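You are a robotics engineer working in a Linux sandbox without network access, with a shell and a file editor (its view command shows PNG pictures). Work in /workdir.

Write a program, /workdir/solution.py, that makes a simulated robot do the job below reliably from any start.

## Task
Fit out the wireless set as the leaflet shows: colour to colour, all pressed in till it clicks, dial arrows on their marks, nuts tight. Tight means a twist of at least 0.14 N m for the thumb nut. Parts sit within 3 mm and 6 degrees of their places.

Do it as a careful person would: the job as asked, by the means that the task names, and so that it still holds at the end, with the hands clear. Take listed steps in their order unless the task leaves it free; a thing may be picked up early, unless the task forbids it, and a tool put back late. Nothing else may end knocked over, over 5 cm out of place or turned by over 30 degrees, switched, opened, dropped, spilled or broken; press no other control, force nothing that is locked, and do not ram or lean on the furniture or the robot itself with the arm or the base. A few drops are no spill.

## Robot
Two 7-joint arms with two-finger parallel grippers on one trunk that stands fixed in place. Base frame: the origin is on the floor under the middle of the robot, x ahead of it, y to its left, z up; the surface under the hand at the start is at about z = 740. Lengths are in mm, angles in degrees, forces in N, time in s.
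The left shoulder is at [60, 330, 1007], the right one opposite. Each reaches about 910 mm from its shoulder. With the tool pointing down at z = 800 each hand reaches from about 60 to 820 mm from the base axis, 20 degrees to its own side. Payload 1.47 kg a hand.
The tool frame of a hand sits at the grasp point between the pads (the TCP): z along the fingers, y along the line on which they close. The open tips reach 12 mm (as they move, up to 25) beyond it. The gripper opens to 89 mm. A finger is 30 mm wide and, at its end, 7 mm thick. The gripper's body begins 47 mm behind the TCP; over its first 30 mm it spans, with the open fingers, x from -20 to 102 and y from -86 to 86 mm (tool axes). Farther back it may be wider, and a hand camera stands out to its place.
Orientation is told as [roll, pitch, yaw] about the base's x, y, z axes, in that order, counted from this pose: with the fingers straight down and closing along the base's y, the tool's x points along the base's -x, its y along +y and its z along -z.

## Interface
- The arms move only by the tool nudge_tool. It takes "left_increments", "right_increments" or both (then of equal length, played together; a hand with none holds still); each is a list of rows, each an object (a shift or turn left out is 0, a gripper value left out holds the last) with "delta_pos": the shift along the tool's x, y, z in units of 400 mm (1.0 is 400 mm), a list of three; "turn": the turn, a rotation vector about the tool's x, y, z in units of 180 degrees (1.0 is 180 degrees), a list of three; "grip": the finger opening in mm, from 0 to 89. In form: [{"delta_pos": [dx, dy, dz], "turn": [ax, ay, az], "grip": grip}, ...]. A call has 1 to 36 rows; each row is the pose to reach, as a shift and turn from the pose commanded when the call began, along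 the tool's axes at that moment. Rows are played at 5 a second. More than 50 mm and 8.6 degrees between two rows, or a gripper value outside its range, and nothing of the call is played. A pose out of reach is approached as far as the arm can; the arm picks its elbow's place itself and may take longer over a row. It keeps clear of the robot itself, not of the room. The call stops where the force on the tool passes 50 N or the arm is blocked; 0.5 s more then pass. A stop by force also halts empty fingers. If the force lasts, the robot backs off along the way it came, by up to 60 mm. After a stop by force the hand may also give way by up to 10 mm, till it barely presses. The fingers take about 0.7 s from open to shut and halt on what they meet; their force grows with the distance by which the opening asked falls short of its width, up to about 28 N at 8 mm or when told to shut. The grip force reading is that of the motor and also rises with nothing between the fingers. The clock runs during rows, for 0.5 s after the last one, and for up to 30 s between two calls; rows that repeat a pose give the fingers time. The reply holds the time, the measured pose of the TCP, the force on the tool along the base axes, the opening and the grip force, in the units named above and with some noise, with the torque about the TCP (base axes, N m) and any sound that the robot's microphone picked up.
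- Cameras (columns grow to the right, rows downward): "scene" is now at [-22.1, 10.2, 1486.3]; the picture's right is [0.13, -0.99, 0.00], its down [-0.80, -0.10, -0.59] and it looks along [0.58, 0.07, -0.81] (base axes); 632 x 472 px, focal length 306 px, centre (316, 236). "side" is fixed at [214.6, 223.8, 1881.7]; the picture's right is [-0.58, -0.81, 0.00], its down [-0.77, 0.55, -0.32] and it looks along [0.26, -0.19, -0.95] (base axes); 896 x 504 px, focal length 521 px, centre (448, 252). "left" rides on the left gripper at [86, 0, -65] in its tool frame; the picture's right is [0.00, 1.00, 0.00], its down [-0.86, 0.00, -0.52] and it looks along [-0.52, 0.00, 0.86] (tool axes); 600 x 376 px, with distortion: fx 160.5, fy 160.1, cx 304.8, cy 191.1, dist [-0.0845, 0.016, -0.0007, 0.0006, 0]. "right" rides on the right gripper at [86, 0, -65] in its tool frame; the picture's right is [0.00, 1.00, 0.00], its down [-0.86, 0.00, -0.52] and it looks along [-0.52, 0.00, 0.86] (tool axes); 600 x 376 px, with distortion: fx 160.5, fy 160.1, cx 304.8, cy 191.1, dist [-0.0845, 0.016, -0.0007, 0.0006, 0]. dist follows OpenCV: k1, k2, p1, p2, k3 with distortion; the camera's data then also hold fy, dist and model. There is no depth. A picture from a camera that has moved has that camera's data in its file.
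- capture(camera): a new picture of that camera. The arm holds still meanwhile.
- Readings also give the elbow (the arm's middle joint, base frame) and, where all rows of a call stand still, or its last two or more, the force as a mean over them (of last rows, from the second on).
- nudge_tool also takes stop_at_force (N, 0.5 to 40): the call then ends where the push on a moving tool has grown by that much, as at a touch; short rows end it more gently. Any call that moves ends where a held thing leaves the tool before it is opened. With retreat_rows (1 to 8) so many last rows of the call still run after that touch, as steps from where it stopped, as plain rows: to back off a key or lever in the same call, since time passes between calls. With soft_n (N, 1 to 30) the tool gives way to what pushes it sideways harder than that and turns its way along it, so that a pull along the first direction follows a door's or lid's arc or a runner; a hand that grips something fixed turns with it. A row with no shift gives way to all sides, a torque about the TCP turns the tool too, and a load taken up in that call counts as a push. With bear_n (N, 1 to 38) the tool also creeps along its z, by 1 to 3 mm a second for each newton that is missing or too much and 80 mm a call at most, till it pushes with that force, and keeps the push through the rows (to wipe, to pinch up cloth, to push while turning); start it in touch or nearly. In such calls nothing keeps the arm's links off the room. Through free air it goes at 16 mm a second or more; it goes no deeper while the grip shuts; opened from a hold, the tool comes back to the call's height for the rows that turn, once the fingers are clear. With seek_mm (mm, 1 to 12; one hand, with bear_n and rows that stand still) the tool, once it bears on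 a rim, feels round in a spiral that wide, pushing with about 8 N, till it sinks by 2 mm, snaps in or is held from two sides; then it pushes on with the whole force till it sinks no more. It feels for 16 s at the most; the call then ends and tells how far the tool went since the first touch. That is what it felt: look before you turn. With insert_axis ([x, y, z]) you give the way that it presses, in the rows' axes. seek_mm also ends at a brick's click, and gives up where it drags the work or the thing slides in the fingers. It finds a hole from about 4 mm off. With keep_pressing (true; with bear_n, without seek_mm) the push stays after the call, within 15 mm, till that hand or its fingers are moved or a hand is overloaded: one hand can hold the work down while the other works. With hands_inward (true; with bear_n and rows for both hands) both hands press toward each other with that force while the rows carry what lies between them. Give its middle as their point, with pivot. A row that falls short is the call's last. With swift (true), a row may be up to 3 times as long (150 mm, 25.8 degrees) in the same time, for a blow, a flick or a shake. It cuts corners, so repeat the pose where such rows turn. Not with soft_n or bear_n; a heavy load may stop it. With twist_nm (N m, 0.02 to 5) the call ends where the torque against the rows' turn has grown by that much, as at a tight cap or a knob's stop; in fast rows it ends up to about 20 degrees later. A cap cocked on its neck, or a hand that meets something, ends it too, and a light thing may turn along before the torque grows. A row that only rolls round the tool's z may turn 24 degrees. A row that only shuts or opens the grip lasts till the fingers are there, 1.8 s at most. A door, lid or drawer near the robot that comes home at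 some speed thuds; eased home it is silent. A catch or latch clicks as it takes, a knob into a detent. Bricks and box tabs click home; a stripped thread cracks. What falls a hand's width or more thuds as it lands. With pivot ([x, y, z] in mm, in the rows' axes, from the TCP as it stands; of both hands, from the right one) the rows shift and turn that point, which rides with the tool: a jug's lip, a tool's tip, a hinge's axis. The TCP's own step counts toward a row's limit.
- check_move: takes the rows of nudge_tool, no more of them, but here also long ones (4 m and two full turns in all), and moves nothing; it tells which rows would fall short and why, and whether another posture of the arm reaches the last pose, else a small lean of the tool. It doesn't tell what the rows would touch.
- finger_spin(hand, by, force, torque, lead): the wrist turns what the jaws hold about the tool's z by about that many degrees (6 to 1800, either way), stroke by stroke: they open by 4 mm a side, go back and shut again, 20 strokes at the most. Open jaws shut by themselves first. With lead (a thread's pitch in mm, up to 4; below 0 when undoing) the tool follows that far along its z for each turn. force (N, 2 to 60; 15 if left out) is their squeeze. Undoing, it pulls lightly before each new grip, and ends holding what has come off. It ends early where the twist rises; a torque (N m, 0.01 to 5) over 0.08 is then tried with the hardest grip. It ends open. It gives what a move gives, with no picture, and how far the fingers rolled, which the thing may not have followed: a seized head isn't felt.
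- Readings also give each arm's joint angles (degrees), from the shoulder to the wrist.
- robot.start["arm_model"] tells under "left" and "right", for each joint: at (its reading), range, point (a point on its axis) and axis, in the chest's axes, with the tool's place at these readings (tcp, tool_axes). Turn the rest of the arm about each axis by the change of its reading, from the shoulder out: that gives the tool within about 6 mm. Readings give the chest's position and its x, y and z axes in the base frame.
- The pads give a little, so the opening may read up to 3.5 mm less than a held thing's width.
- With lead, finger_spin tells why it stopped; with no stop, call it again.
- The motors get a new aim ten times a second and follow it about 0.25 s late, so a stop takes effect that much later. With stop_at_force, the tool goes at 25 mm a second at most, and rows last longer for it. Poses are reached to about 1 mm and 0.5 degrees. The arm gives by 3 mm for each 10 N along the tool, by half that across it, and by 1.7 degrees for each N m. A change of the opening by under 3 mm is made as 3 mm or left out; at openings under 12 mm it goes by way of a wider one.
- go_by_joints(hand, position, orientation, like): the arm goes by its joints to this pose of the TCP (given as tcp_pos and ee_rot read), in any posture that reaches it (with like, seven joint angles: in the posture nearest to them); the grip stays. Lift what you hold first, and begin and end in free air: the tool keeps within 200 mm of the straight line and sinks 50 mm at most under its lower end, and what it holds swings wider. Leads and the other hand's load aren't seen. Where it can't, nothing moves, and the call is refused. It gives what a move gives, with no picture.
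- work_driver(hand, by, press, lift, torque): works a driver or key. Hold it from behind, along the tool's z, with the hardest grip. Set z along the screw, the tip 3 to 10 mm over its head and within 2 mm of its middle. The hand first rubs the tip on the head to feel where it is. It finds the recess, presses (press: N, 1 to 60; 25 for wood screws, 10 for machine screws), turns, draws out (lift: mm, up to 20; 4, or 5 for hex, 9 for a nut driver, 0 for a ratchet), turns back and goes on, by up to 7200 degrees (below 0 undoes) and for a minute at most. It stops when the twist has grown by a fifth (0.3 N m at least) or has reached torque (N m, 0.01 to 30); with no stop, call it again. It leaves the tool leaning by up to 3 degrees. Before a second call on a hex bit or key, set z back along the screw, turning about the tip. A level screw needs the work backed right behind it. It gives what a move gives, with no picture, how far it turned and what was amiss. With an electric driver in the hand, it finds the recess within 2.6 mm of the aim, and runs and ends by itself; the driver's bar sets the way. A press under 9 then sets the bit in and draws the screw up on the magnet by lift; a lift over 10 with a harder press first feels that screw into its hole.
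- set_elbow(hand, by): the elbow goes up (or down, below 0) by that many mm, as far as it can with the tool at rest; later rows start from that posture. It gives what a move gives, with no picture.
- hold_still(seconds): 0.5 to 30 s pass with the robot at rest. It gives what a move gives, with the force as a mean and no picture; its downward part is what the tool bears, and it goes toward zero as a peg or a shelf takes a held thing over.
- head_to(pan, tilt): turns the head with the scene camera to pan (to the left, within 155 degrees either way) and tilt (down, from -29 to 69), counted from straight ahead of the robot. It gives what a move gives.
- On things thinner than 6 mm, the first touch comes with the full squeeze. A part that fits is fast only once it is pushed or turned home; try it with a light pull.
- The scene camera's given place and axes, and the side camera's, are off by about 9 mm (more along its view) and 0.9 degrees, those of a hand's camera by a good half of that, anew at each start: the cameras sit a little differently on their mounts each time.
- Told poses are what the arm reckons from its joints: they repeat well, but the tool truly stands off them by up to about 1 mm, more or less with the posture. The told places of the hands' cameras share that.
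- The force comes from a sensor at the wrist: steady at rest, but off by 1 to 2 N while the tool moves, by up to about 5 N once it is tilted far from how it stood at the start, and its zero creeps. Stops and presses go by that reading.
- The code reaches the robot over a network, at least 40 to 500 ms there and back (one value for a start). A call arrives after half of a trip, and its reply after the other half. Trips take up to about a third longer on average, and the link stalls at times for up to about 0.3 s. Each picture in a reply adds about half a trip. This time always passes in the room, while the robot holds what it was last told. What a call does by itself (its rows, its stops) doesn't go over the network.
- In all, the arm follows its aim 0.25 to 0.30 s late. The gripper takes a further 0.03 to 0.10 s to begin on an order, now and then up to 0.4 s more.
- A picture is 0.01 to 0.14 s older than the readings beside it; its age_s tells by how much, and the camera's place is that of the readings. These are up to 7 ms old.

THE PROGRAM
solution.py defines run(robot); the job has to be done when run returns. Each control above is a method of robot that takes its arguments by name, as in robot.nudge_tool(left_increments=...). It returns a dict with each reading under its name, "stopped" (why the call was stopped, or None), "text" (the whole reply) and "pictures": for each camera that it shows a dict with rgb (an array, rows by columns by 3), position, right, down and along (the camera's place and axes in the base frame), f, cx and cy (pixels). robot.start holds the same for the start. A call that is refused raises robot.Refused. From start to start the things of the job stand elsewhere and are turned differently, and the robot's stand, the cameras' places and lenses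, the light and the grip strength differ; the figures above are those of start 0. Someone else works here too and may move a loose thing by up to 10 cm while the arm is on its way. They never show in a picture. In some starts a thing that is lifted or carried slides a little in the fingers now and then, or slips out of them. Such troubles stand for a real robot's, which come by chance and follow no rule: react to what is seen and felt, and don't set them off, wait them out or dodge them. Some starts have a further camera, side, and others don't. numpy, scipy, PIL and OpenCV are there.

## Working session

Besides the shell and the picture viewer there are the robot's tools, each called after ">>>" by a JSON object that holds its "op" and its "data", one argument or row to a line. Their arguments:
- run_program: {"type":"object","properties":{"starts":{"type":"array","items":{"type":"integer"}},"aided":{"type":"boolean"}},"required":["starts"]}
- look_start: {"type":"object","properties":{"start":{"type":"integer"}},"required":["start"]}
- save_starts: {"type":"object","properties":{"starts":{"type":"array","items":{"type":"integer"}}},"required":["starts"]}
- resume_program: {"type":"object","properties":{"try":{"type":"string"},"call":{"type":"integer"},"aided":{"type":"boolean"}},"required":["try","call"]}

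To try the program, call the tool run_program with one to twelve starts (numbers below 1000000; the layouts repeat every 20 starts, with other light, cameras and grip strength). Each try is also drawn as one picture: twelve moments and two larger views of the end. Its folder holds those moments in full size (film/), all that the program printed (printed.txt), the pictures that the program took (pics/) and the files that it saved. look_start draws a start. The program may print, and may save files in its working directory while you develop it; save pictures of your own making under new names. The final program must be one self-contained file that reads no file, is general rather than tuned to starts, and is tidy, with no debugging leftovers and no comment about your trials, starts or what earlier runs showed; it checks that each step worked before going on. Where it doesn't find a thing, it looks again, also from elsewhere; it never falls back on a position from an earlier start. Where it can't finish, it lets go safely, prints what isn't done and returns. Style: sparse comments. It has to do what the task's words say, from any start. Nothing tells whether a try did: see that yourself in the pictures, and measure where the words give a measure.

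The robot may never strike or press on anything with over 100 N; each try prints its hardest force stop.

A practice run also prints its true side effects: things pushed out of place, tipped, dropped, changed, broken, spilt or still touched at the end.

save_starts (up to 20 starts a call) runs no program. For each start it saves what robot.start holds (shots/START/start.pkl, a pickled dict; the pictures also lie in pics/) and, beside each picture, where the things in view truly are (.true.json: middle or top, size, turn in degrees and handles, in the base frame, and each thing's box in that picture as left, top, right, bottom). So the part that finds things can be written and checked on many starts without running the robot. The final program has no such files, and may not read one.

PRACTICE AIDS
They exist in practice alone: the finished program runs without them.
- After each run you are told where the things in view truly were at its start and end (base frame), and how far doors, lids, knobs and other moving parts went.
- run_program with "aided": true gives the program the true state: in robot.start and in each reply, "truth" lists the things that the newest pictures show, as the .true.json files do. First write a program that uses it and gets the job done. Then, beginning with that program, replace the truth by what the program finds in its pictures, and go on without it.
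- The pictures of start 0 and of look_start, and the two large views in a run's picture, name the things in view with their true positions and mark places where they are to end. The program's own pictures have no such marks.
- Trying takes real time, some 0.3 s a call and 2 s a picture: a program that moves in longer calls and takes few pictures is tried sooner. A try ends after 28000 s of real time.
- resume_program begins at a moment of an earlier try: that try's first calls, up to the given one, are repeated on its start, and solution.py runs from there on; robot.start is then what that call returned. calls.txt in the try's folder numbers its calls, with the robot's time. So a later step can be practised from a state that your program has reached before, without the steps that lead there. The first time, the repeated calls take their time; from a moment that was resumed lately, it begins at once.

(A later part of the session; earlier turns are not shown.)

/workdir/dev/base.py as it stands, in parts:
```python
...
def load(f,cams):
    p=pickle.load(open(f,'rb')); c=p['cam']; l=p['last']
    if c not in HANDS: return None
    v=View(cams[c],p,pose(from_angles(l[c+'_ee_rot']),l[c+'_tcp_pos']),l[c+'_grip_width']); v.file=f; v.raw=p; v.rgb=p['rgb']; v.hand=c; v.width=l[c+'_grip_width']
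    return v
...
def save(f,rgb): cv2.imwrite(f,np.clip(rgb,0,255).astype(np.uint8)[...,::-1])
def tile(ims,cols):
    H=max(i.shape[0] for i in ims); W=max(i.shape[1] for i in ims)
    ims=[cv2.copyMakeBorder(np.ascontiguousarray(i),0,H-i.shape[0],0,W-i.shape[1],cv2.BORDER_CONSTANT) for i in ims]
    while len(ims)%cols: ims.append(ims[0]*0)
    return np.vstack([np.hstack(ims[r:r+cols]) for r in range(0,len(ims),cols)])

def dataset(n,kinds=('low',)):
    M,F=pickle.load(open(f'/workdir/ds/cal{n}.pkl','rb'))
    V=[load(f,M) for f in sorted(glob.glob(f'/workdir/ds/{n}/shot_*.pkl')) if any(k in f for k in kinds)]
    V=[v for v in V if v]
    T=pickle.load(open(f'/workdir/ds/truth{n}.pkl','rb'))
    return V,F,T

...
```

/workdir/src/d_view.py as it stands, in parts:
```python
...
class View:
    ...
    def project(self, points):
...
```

View /workdir/v/a.png

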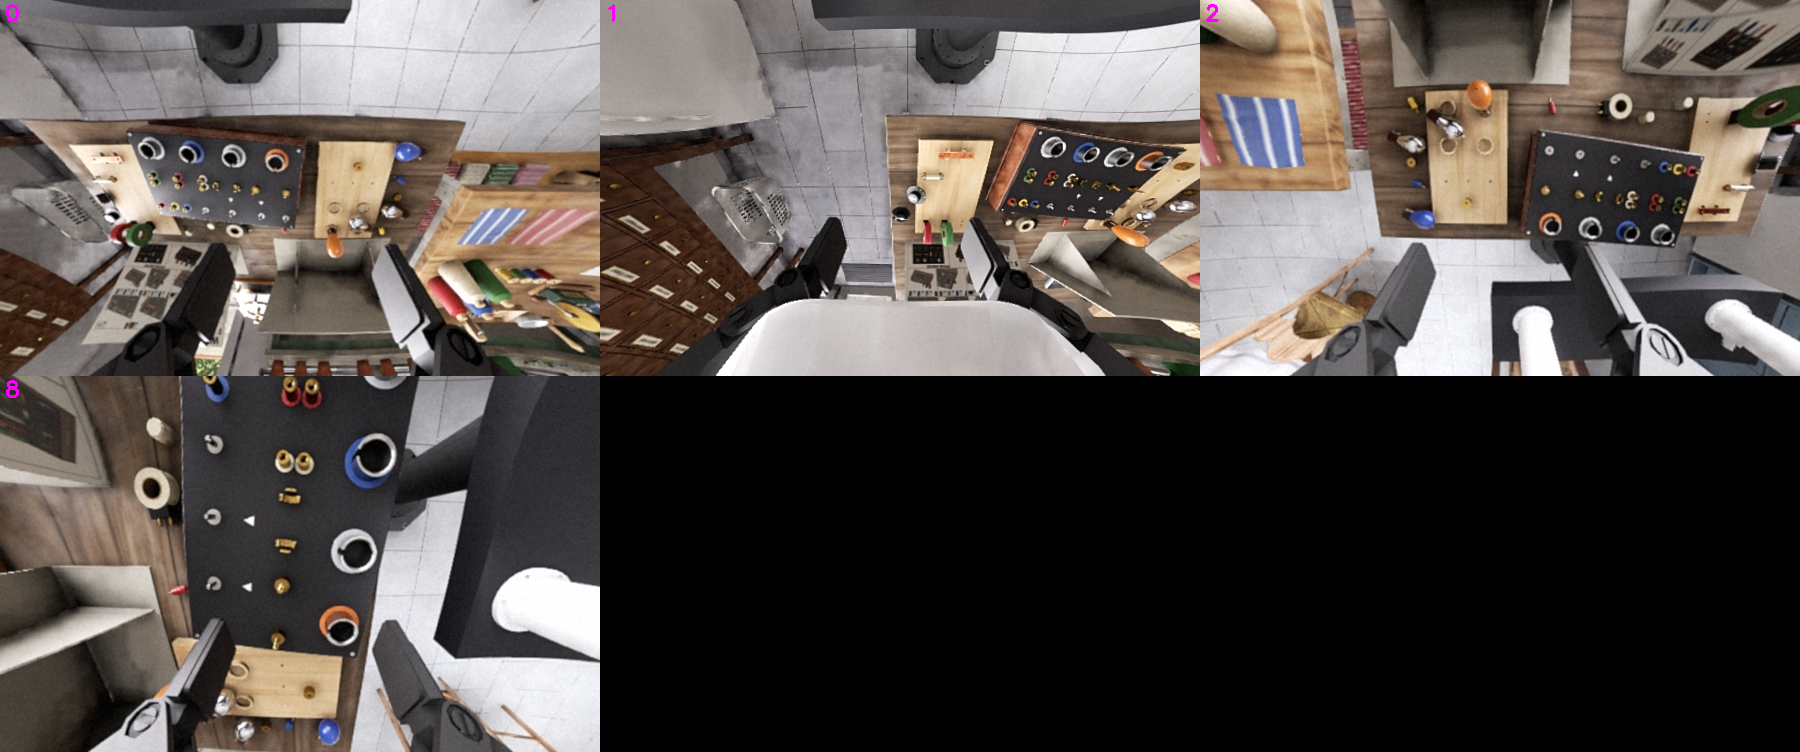

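```bash
cd /workdir; cat > dev/t39.py <<'E'
exec(open('dev/base.py').read())
V,F,T=dataset(2,('over','cal','low'))
ims=[]
for i,(x0,y0) in ((0,(240,216)),(1,(400,196)),(2,(180,0)),(8,(0,180))):
    im=cv2.resize((255*(V[i].rgb[y0:y0+160,x0:x0+200]/255.)**.7).astype(np.uint8),None,fx=4,fy=4,interpolation=cv2.INTER_CUBIC); ims.append(im)
save('v/a.png',tile(ims,2))
E
python dev/t39.py
```

```text
(no output)
```

View /workdir/v/a.png

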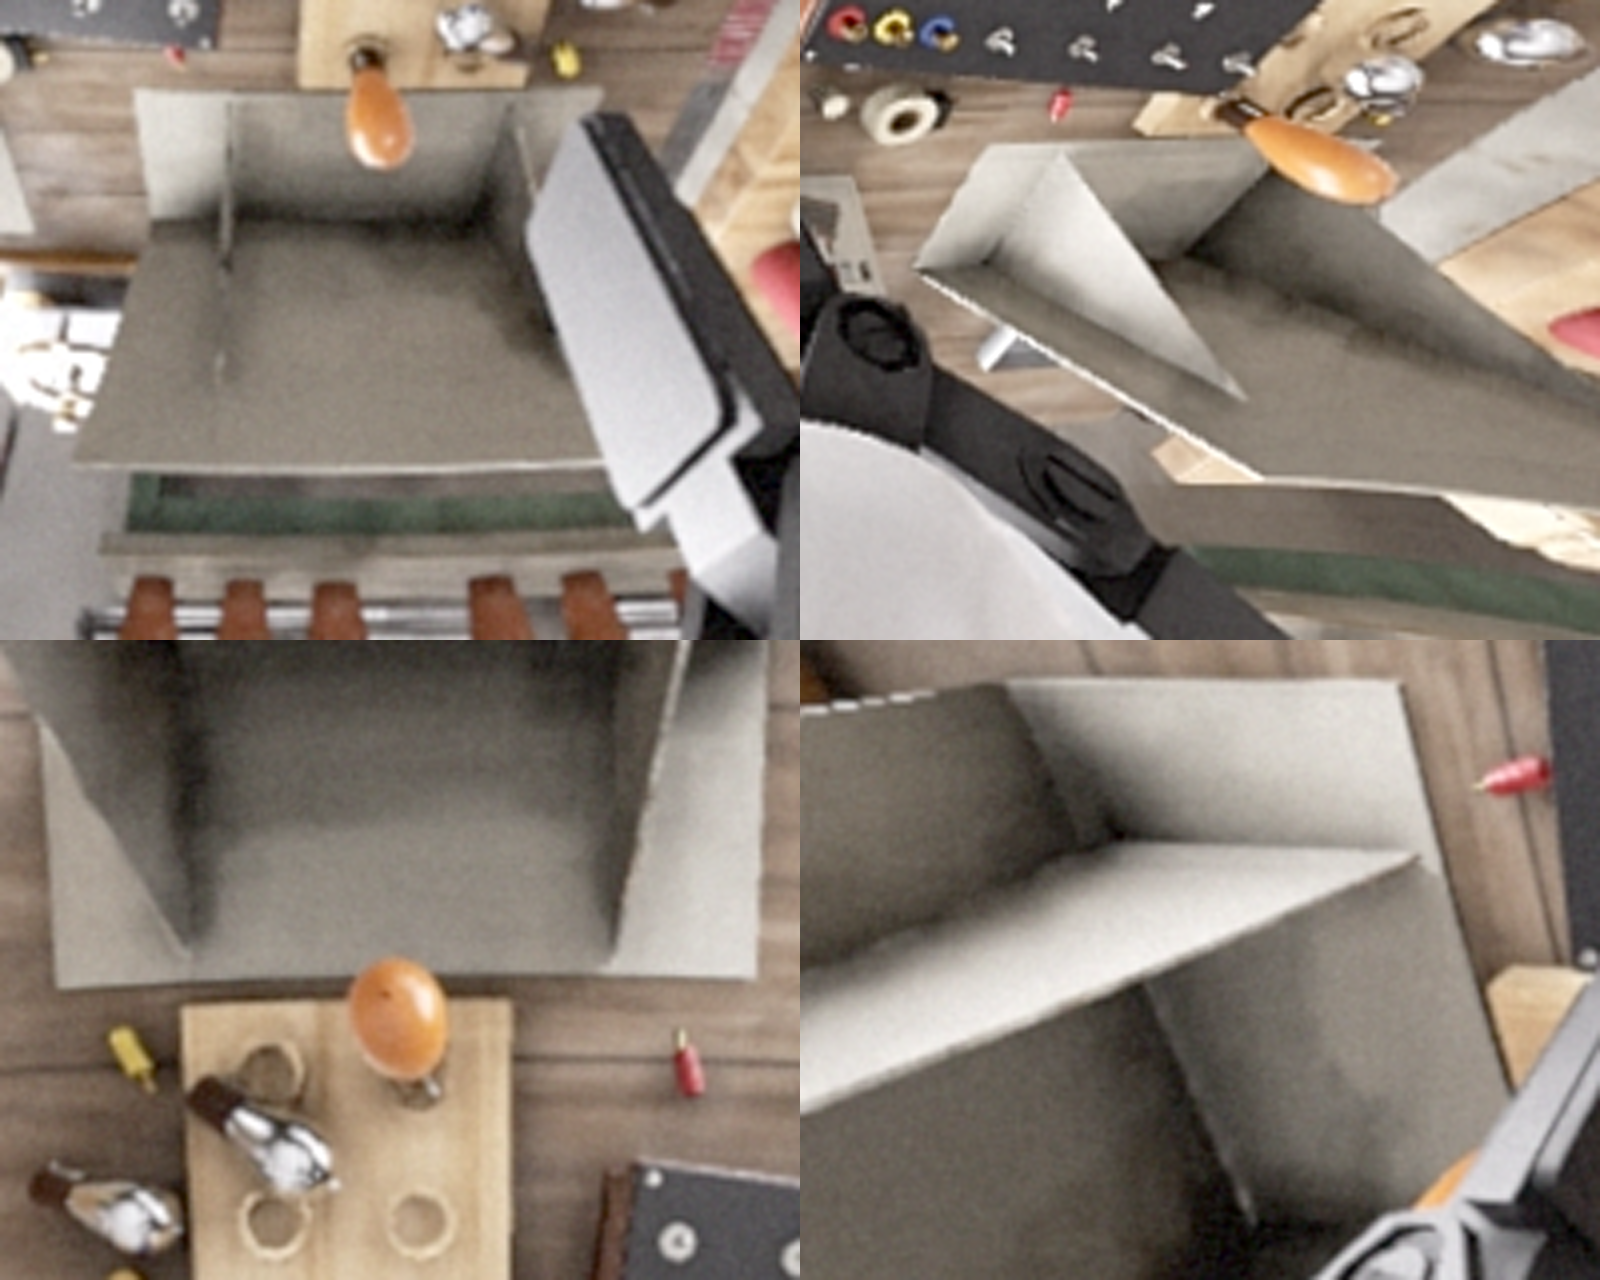

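```bash
cd /workdir; cat > dev/t40.py <<'E'
exec(open('dev/base.py').read())
V,F,T=dataset(2,('over','cal','low'))
org={0:(240,216,0,0),1:(400,196,800,0),2:(180,0,0,640),8:(0,180,800,640)}
pts={'top':{0:(75,465),1:(1262,476)},'base':{0:(152,220),1:(915,268),8:(1000,680)},'foot-':{0:(135,90),1:(992,145),2:(755,977),8:(1400,682)},'foot+':{0:(602,92),2:(55,988)},
'gus-':{0:(232,100),1:(1062,150),2:(612,965),8:(1420,858)},'gustop':{0:(218,385),1:(1248,400)},'gus+':{2:(188,955),0:(512,103)}}
for k,o in pts.items():
    f=lambda p:np.concatenate([V[i].project(p)-(np.array(org[i][:2])+(np.array(px)-org[i][2:]+.5)/4-.5) for i,px in o.items()])
    r=least_squares(f,[800,400,800.]); print(k,r.x,np.abs(r.fun).max().round(1))
for n in range(20):
    room,found=pickle.load(open(f'ds/found{n}.pkl','rb'))
    b=room.back; print(n,[(round(f[1,3]-h[1]-room.right),round(f[1,3]+h[1]-room.right),round(f[0,3]-h[0]-room.near)) for f,h in zip(b.frames,b.halves)])
E
python dev/t40.py
```

```text
top [ 784.17  274.49 1003.35] 0.6
base [927.83 272.01 746.69] 0.7
foot- [743.95 272.03 741.64] 1.0
foot+ [740.98 689.23 746.94] 0.3
gus- [751.38 356.43 743.57] 0.9
gustop [811.37 355.76 947.27] 0.3
gus+ [758.16 608.96 742.19] 0.5
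0 [(7, 173, 439), (157, 452, 409), (436, 455, 419), (439, 461, 459), (445, 470, 469), (454, 476, 479), (460, 512, 499), (496, 527, 509), (511, 602, 519), (586, 605, 499), (589, 1028, 389), (1012, 1100, 519)]
1 [(7, 203, 406), (187, 344, 416), (328, 449, 426), (433, 464, 436), (448, 467, 466), (451, 503, 486), (487, 506, 496), (490, 512, 506), (496, 605, 516), (589, 1028, 386), (1012, 1031, 486), (1015, 1100, 516)]
2 [(7, 56, 528), (40, 59, 518), (43, 479, 438), (463, 482, 458), (466, 530, 518), (514, 608, 528), (592, 1031, 398), (1015, 1034, 488), (1018, 1103, 528)]
3 [(7, 89, 516), (73, 92, 476), (76, 95, 466), (79, 155, 446), (139, 167, 416), (151, 464, 396), (448, 518, 406), (502, 545, 466), (529, 605, 496), (589, 1028, 386), (1012, 1031, 486), (1015, 1100, 516)]
4 [(7, 65, 517), (49, 71, 507), (55, 80, 497), (64, 83, 457), (67, 221, 447), (205, 284, 457), (268, 392, 417), (376, 401, 447), (385, 407, 457), (391, 413, 467), (397, 503, 477), (487, 506, 497), (490, 530, 507), (514, 608, 517), (592, 701, 387), (685, 734, 397), (718, 890, 387), (874, 1016, 397), (1000, 1031, 497), (1015, 1103, 517)]
5 [(7, 191, 437), (175, 446, 427), (430, 449, 467), (433, 452, 487), (436, 509, 507), (493, 566, 517), (550, 605, 527), (589, 608, 417), (592, 1031, 387), (1015, 1103, 537)]
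6 [(7, 44, 478), (28, 47, 458), (31, 461, 428), (445, 470, 438), (454, 473, 448), (457, 500, 488), (484, 515, 498), (499, 524, 508), (508, 602, 518), (586, 605, 488), (589, 1028, 388), (1012, 1100, 518)]
7 [(7, 98, 418), (82, 104, 428), (88, 230, 458), (214, 254, 448), (238, 335, 388), (319, 350, 398), (334, 398, 448), (382, 452, 458), (436, 461, 468), (445, 605, 518), (589, 608, 498), (592, 611, 398), (595, 929, 388), (913, 965, 398), (949, 1031, 388), (1015, 1034, 478), (1018, 1055, 498), (1039, 1067, 508), (1051, 1103, 518)]
8 [(7, 83, 518), (67, 86, 508), (70, 89, 498), (73, 92, 488), (76, 95, 468), (79, 107, 458), (91, 215, 408), (199, 311, 398), (295, 404, 388), (388, 527, 378), (511, 530, 408), (514, 533, 438), (517, 563, 448), (547, 569, 458), (553, 572, 468), (556, 605, 518), (589, 608, 468), (592, 1028, 388), (1012, 1031, 398), (1015, 1100, 518)]
9 [(7, 143, 517), (127, 161, 487), (145, 164, 457), (148, 251, 427), (235, 434, 417), (418, 518, 407), (502, 521, 447), (505, 527, 457), (511, 548, 477), (532, 560, 487), (544, 563, 497), (547, 605, 507), (589, 608, 487), (592, 1031, 387), (1015, 1100, 517)]
10 [(7, 455, 408), (439, 458, 438), (442, 464, 468), (448, 494, 478), (478, 500, 488), (484, 506, 498), (490, 512, 508), (496, 515, 518), (499, 608, 528), (592, 1031, 388), (1015, 1034, 478), (1018, 1103, 528)]
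11 [(7, 74, 518), (58, 137, 438), (121, 278, 428), (262, 497, 418), (481, 500, 448), (484, 503, 458), (487, 506, 498), (490, 608, 508), (592, 611, 478), (595, 1031, 388), (1015, 1034, 468), (1018, 1103, 518)]
12 [(7, 41, 526), (25, 47, 496), (31, 50, 486), (34, 434, 416), (418, 473, 426), (457, 479, 456), (463, 485, 486), (469, 605, 526), (589, 608, 496), (592, 1028, 386), (1012, 1031, 396), (1015, 1055, 496), (1039, 1073, 506), (1057, 1082, 516), (1066, 1100, 526)]
13 [(7, 68, 507), (52, 71, 477), (55, 74, 467), (58, 497, 427), (481, 605, 507), (589, 608, 467), (592, 1028, 387), (1012, 1031, 467), (1015, 1100, 507)]
14 [(7, 47, 517), (31, 50, 507), (34, 53, 437), (37, 161, 427), (145, 305, 417), (289, 473, 407), (457, 476, 447), (460, 494, 477), (478, 497, 487), (481, 503, 497), (487, 506, 507), (490, 602, 527), (586, 605, 517), (589, 608, 497), (592, 1031, 387), (1015, 1100, 527)]
15 [(7, 119, 408), (103, 182, 418), (166, 368, 408), (352, 380, 438), (364, 404, 448), (388, 461, 478), (445, 482, 498), (466, 488, 508), (472, 533, 518), (517, 608, 528), (592, 971, 388), (955, 1031, 398), (1015, 1034, 488), (1018, 1103, 528)]
16 [(7, 341, 427), (325, 452, 437), (436, 455, 467), (439, 458, 497), (442, 497, 507), (481, 503, 517), (487, 506, 527), (490, 605, 537), (589, 839, 387), (823, 872, 397), (856, 1028, 387), (1012, 1100, 537)]
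17 [(7, 92, 477), (76, 155, 497), (139, 176, 477), (160, 182, 447), (166, 185, 427), (169, 272, 417), (256, 368, 407), (352, 383, 427), (367, 464, 477), (448, 470, 487), (454, 476, 497), (460, 605, 537), (589, 608, 517), (592, 1031, 387), (1015, 1034, 487), (1018, 1040, 507), (1024, 1043, 527), (1027, 1103, 537)]
18 [(7, 98, 526), (82, 101, 496), (85, 104, 476), (88, 527, 406), (511, 539, 456), (523, 542, 476), (526, 575, 486), (559, 608, 496), (592, 1031, 386), (1015, 1103, 526)]
19 [(7, 80, 459), (64, 170, 519), (154, 254, 459), (238, 350, 399), (334, 356, 409), (340, 359, 419), (343, 551, 459), (535, 566, 489), (550, 599, 499), (583, 602, 469), (586, 605, 459), (589, 1028, 389), (1012, 1100, 519)]
```

```bash
cd /workdir
grep -h -E "heard|seek|finger_spin" runs/*/log.txt | cut -c1-700 | head -24; python -c "
import pickle;s=pickle.load(open('shots/0/start.pkl','rb'));print(s['arm_model']['left']['range']);print(s.keys())"; tail -5 runs/008_start119/calls.txt | cut -c1-200; ls runs/008_start119/pics | sed -n '7,16p'
```

```text
  nudge_tool right t=107.8 [502.4, -41.9, 890.6] [0.6, -0.3, -0.8] F [-0.7, 0.4, 0.7] M [-0.04, -0.07, -0.01] g 18.8 27.6 | stopped in row 3 (right hand): it sank and bears again, or is held from two sides; the commanded pose is now the measured one ['the right tool went since the first touch: [-0.3, -0.3, -1.1]', 'heard: snap', 'stopped in row 3 (right hand): it sank and bears again, or is held from two sides; the commanded pose is now the measured one'] 33.2s
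  finger_spin left t=234.1 [504.0, 213.3, 861.7] [-0.1, 0.5, 20.2] F [0.0, -0.2, -0.1] M [0.03, 0.0, -0.01] g 32.0 0.0 | None ['fingers rolled: 1150.0', 'strokes: 7'] 104.1s
  finger_spin left t=311.3 [503.9, 213.8, 859.4] [0.6, 0.4, 133.9] F [0.1, -0.3, -0.3] M [0.05, 0.0, -0.01] g 32.0 0.1 | the twist at the wrist rose to the torque asked for ['fingers rolled: 1003.0', 'strokes: 8', 'stopped: the twist at the wrist rose to the torque asked for'] 110.4s
  finger_spin left t=323.4 [504.1, 213.6, 859.5] [0.3, 0.4, 128.0] F [0.3, -0.2, -0.3] M [0.03, 0.03, -0.02] g 32.4 0.0 | the twist at the wrist rose to the torque asked for ['fingers rolled: 1.0', 'strokes: 2', 'stopped: the twist at the wrist rose to the torque asked for'] 18.7s
[[-175.0, 175.0], [-116.0, 118.0], [-175.0, 175.0], [-3.0, 181.0], [-175.0, 175.0], [-95.0, 178.0], [-175.0, 175.0]]
dict_keys(['stopped', 'text', 'time', 'left_tcp_pos', 'left_ee_rot', 'left_contact_force', 'left_wrist_torque', 'left_grip_width', 'left_grasp_force', 'left_joint angles', 'left_elbow', 'right_tcp_pos', 'right_ee_rot', 'right_contact_force', 'right_wrist_torque', 'right_grip_width', 'right_grasp_force', 'right_joint angles', 'right_elbow', 'chest position', 'chest axes', 'head pan, tilt', 'pictures', 'arm_model'])
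64 65.4 s capture
65 65.5 s capture
66 67.1 s nudge_tool
67 67.2 s capture
68 67.3 s capture
000_side.json
000_side.png
002_left.json
002_left.png
003_right.json
003_right.png
007_left.json
007_left.png
008_right.json
008_right.png
```

```bash
cd /workdir; grep -h -E "since the first|bear_n|felt" runs/*/log.txt | cut -c1-420 | head -24; cat runs/008_start119/pics/007_left.json; head -12 runs/008_start119/calls.txt; ls runs
```

```text
  nudge_tool right t=68.0 [503.0, 178.7, 851.8] [-0.8, 0.2, 89.4] F [5.5, -2.0, 6.5] M [-0.16, -0.16, -0.06] g 16.0 27.5 | None ['the right tool went since the first touch: [-1.6, 0.2, -1.1]', 'stops so far: 5, the hardest at 86 N'] 46.2s
  nudge_tool right t=45.2 [582.3, 79.0, 851.6] [0.8, 1.1, 149.4] F [-0.9, 0.2, 1.4] M [0.01, 0.01, 0.01] g 34.8 28.0 | stopped in row 3 (right hand): it sank and bears again, or is held from two sides; the commanded pose is now the measured one ['the right tool went since the first touch: [-0.3, 1.1, 0.0]', 'stopped in row 3 (right hand): it sank and bears again, or is held from two sides; the commanded pose is now t
  nudge_tool right t=107.8 [502.4, -41.9, 890.6] [0.6, -0.3, -0.8] F [-0.7, 0.4, 0.7] M [-0.04, -0.07, -0.01] g 18.8 27.6 | stopped in row 3 (right hand): it sank and bears again, or is held from two sides; the commanded pose is now the measured one ['the right tool went since the first touch: [-0.3, -0.3, -1.1]', 'heard: snap', 'stopped in row 3 (right hand): it sank and bears again, or is held from two sides; the c
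  nudge_tool left t=172.1 [503.8, 213.4, 865.1] [0.2, -0.5, -88.6] F [0.1, -1.2, 4.0] M [0.02, 0.05, -0.01] g 20.8 27.3 | None ['the left tool went since the first touch: [-0.1, 0.3, -0.7]'] 45.8s
{"position": [559.7, 419.6, 1159.7], "right": [0.0023, -1.0, 0.0005], "down": [-0.9806, -0.0022, 0.1958], "along": [-0.1958, -0.0009, -0.9806], "f": 160.5, "cx": 304.8, "cy": 191.1, "fy": 160.1, "dist": [-0.0845, 0.016, -0.0007, 0.0006, 0], "model": "radial", "age_s": 0.022}1 2.2 s nudge_tool
2 2.3 s capture
3 2.4 s capture
4 6.3 s go_by_joints
5 10.4 s go_by_joints
6 10.5 s capture
7 10.6 s capture
8 10.7 s capture
9 13.3 s go_by_joints
10 14.8 s nudge_tool
11 14.9 s capture
12 17.1 s nudge_tool
002_start0
003_start0
004_start0
005_start0
005_start20
005_start40
006_start102
006_start114
007_start100
007_start101
007_start103
007_start104
007_start105
007_start106
007_start107
007_start108
007_start109
008_start110
008_start111
008_start112
008_start113
008_start115
008_start116
008_start117
008_start118
008_start119
```

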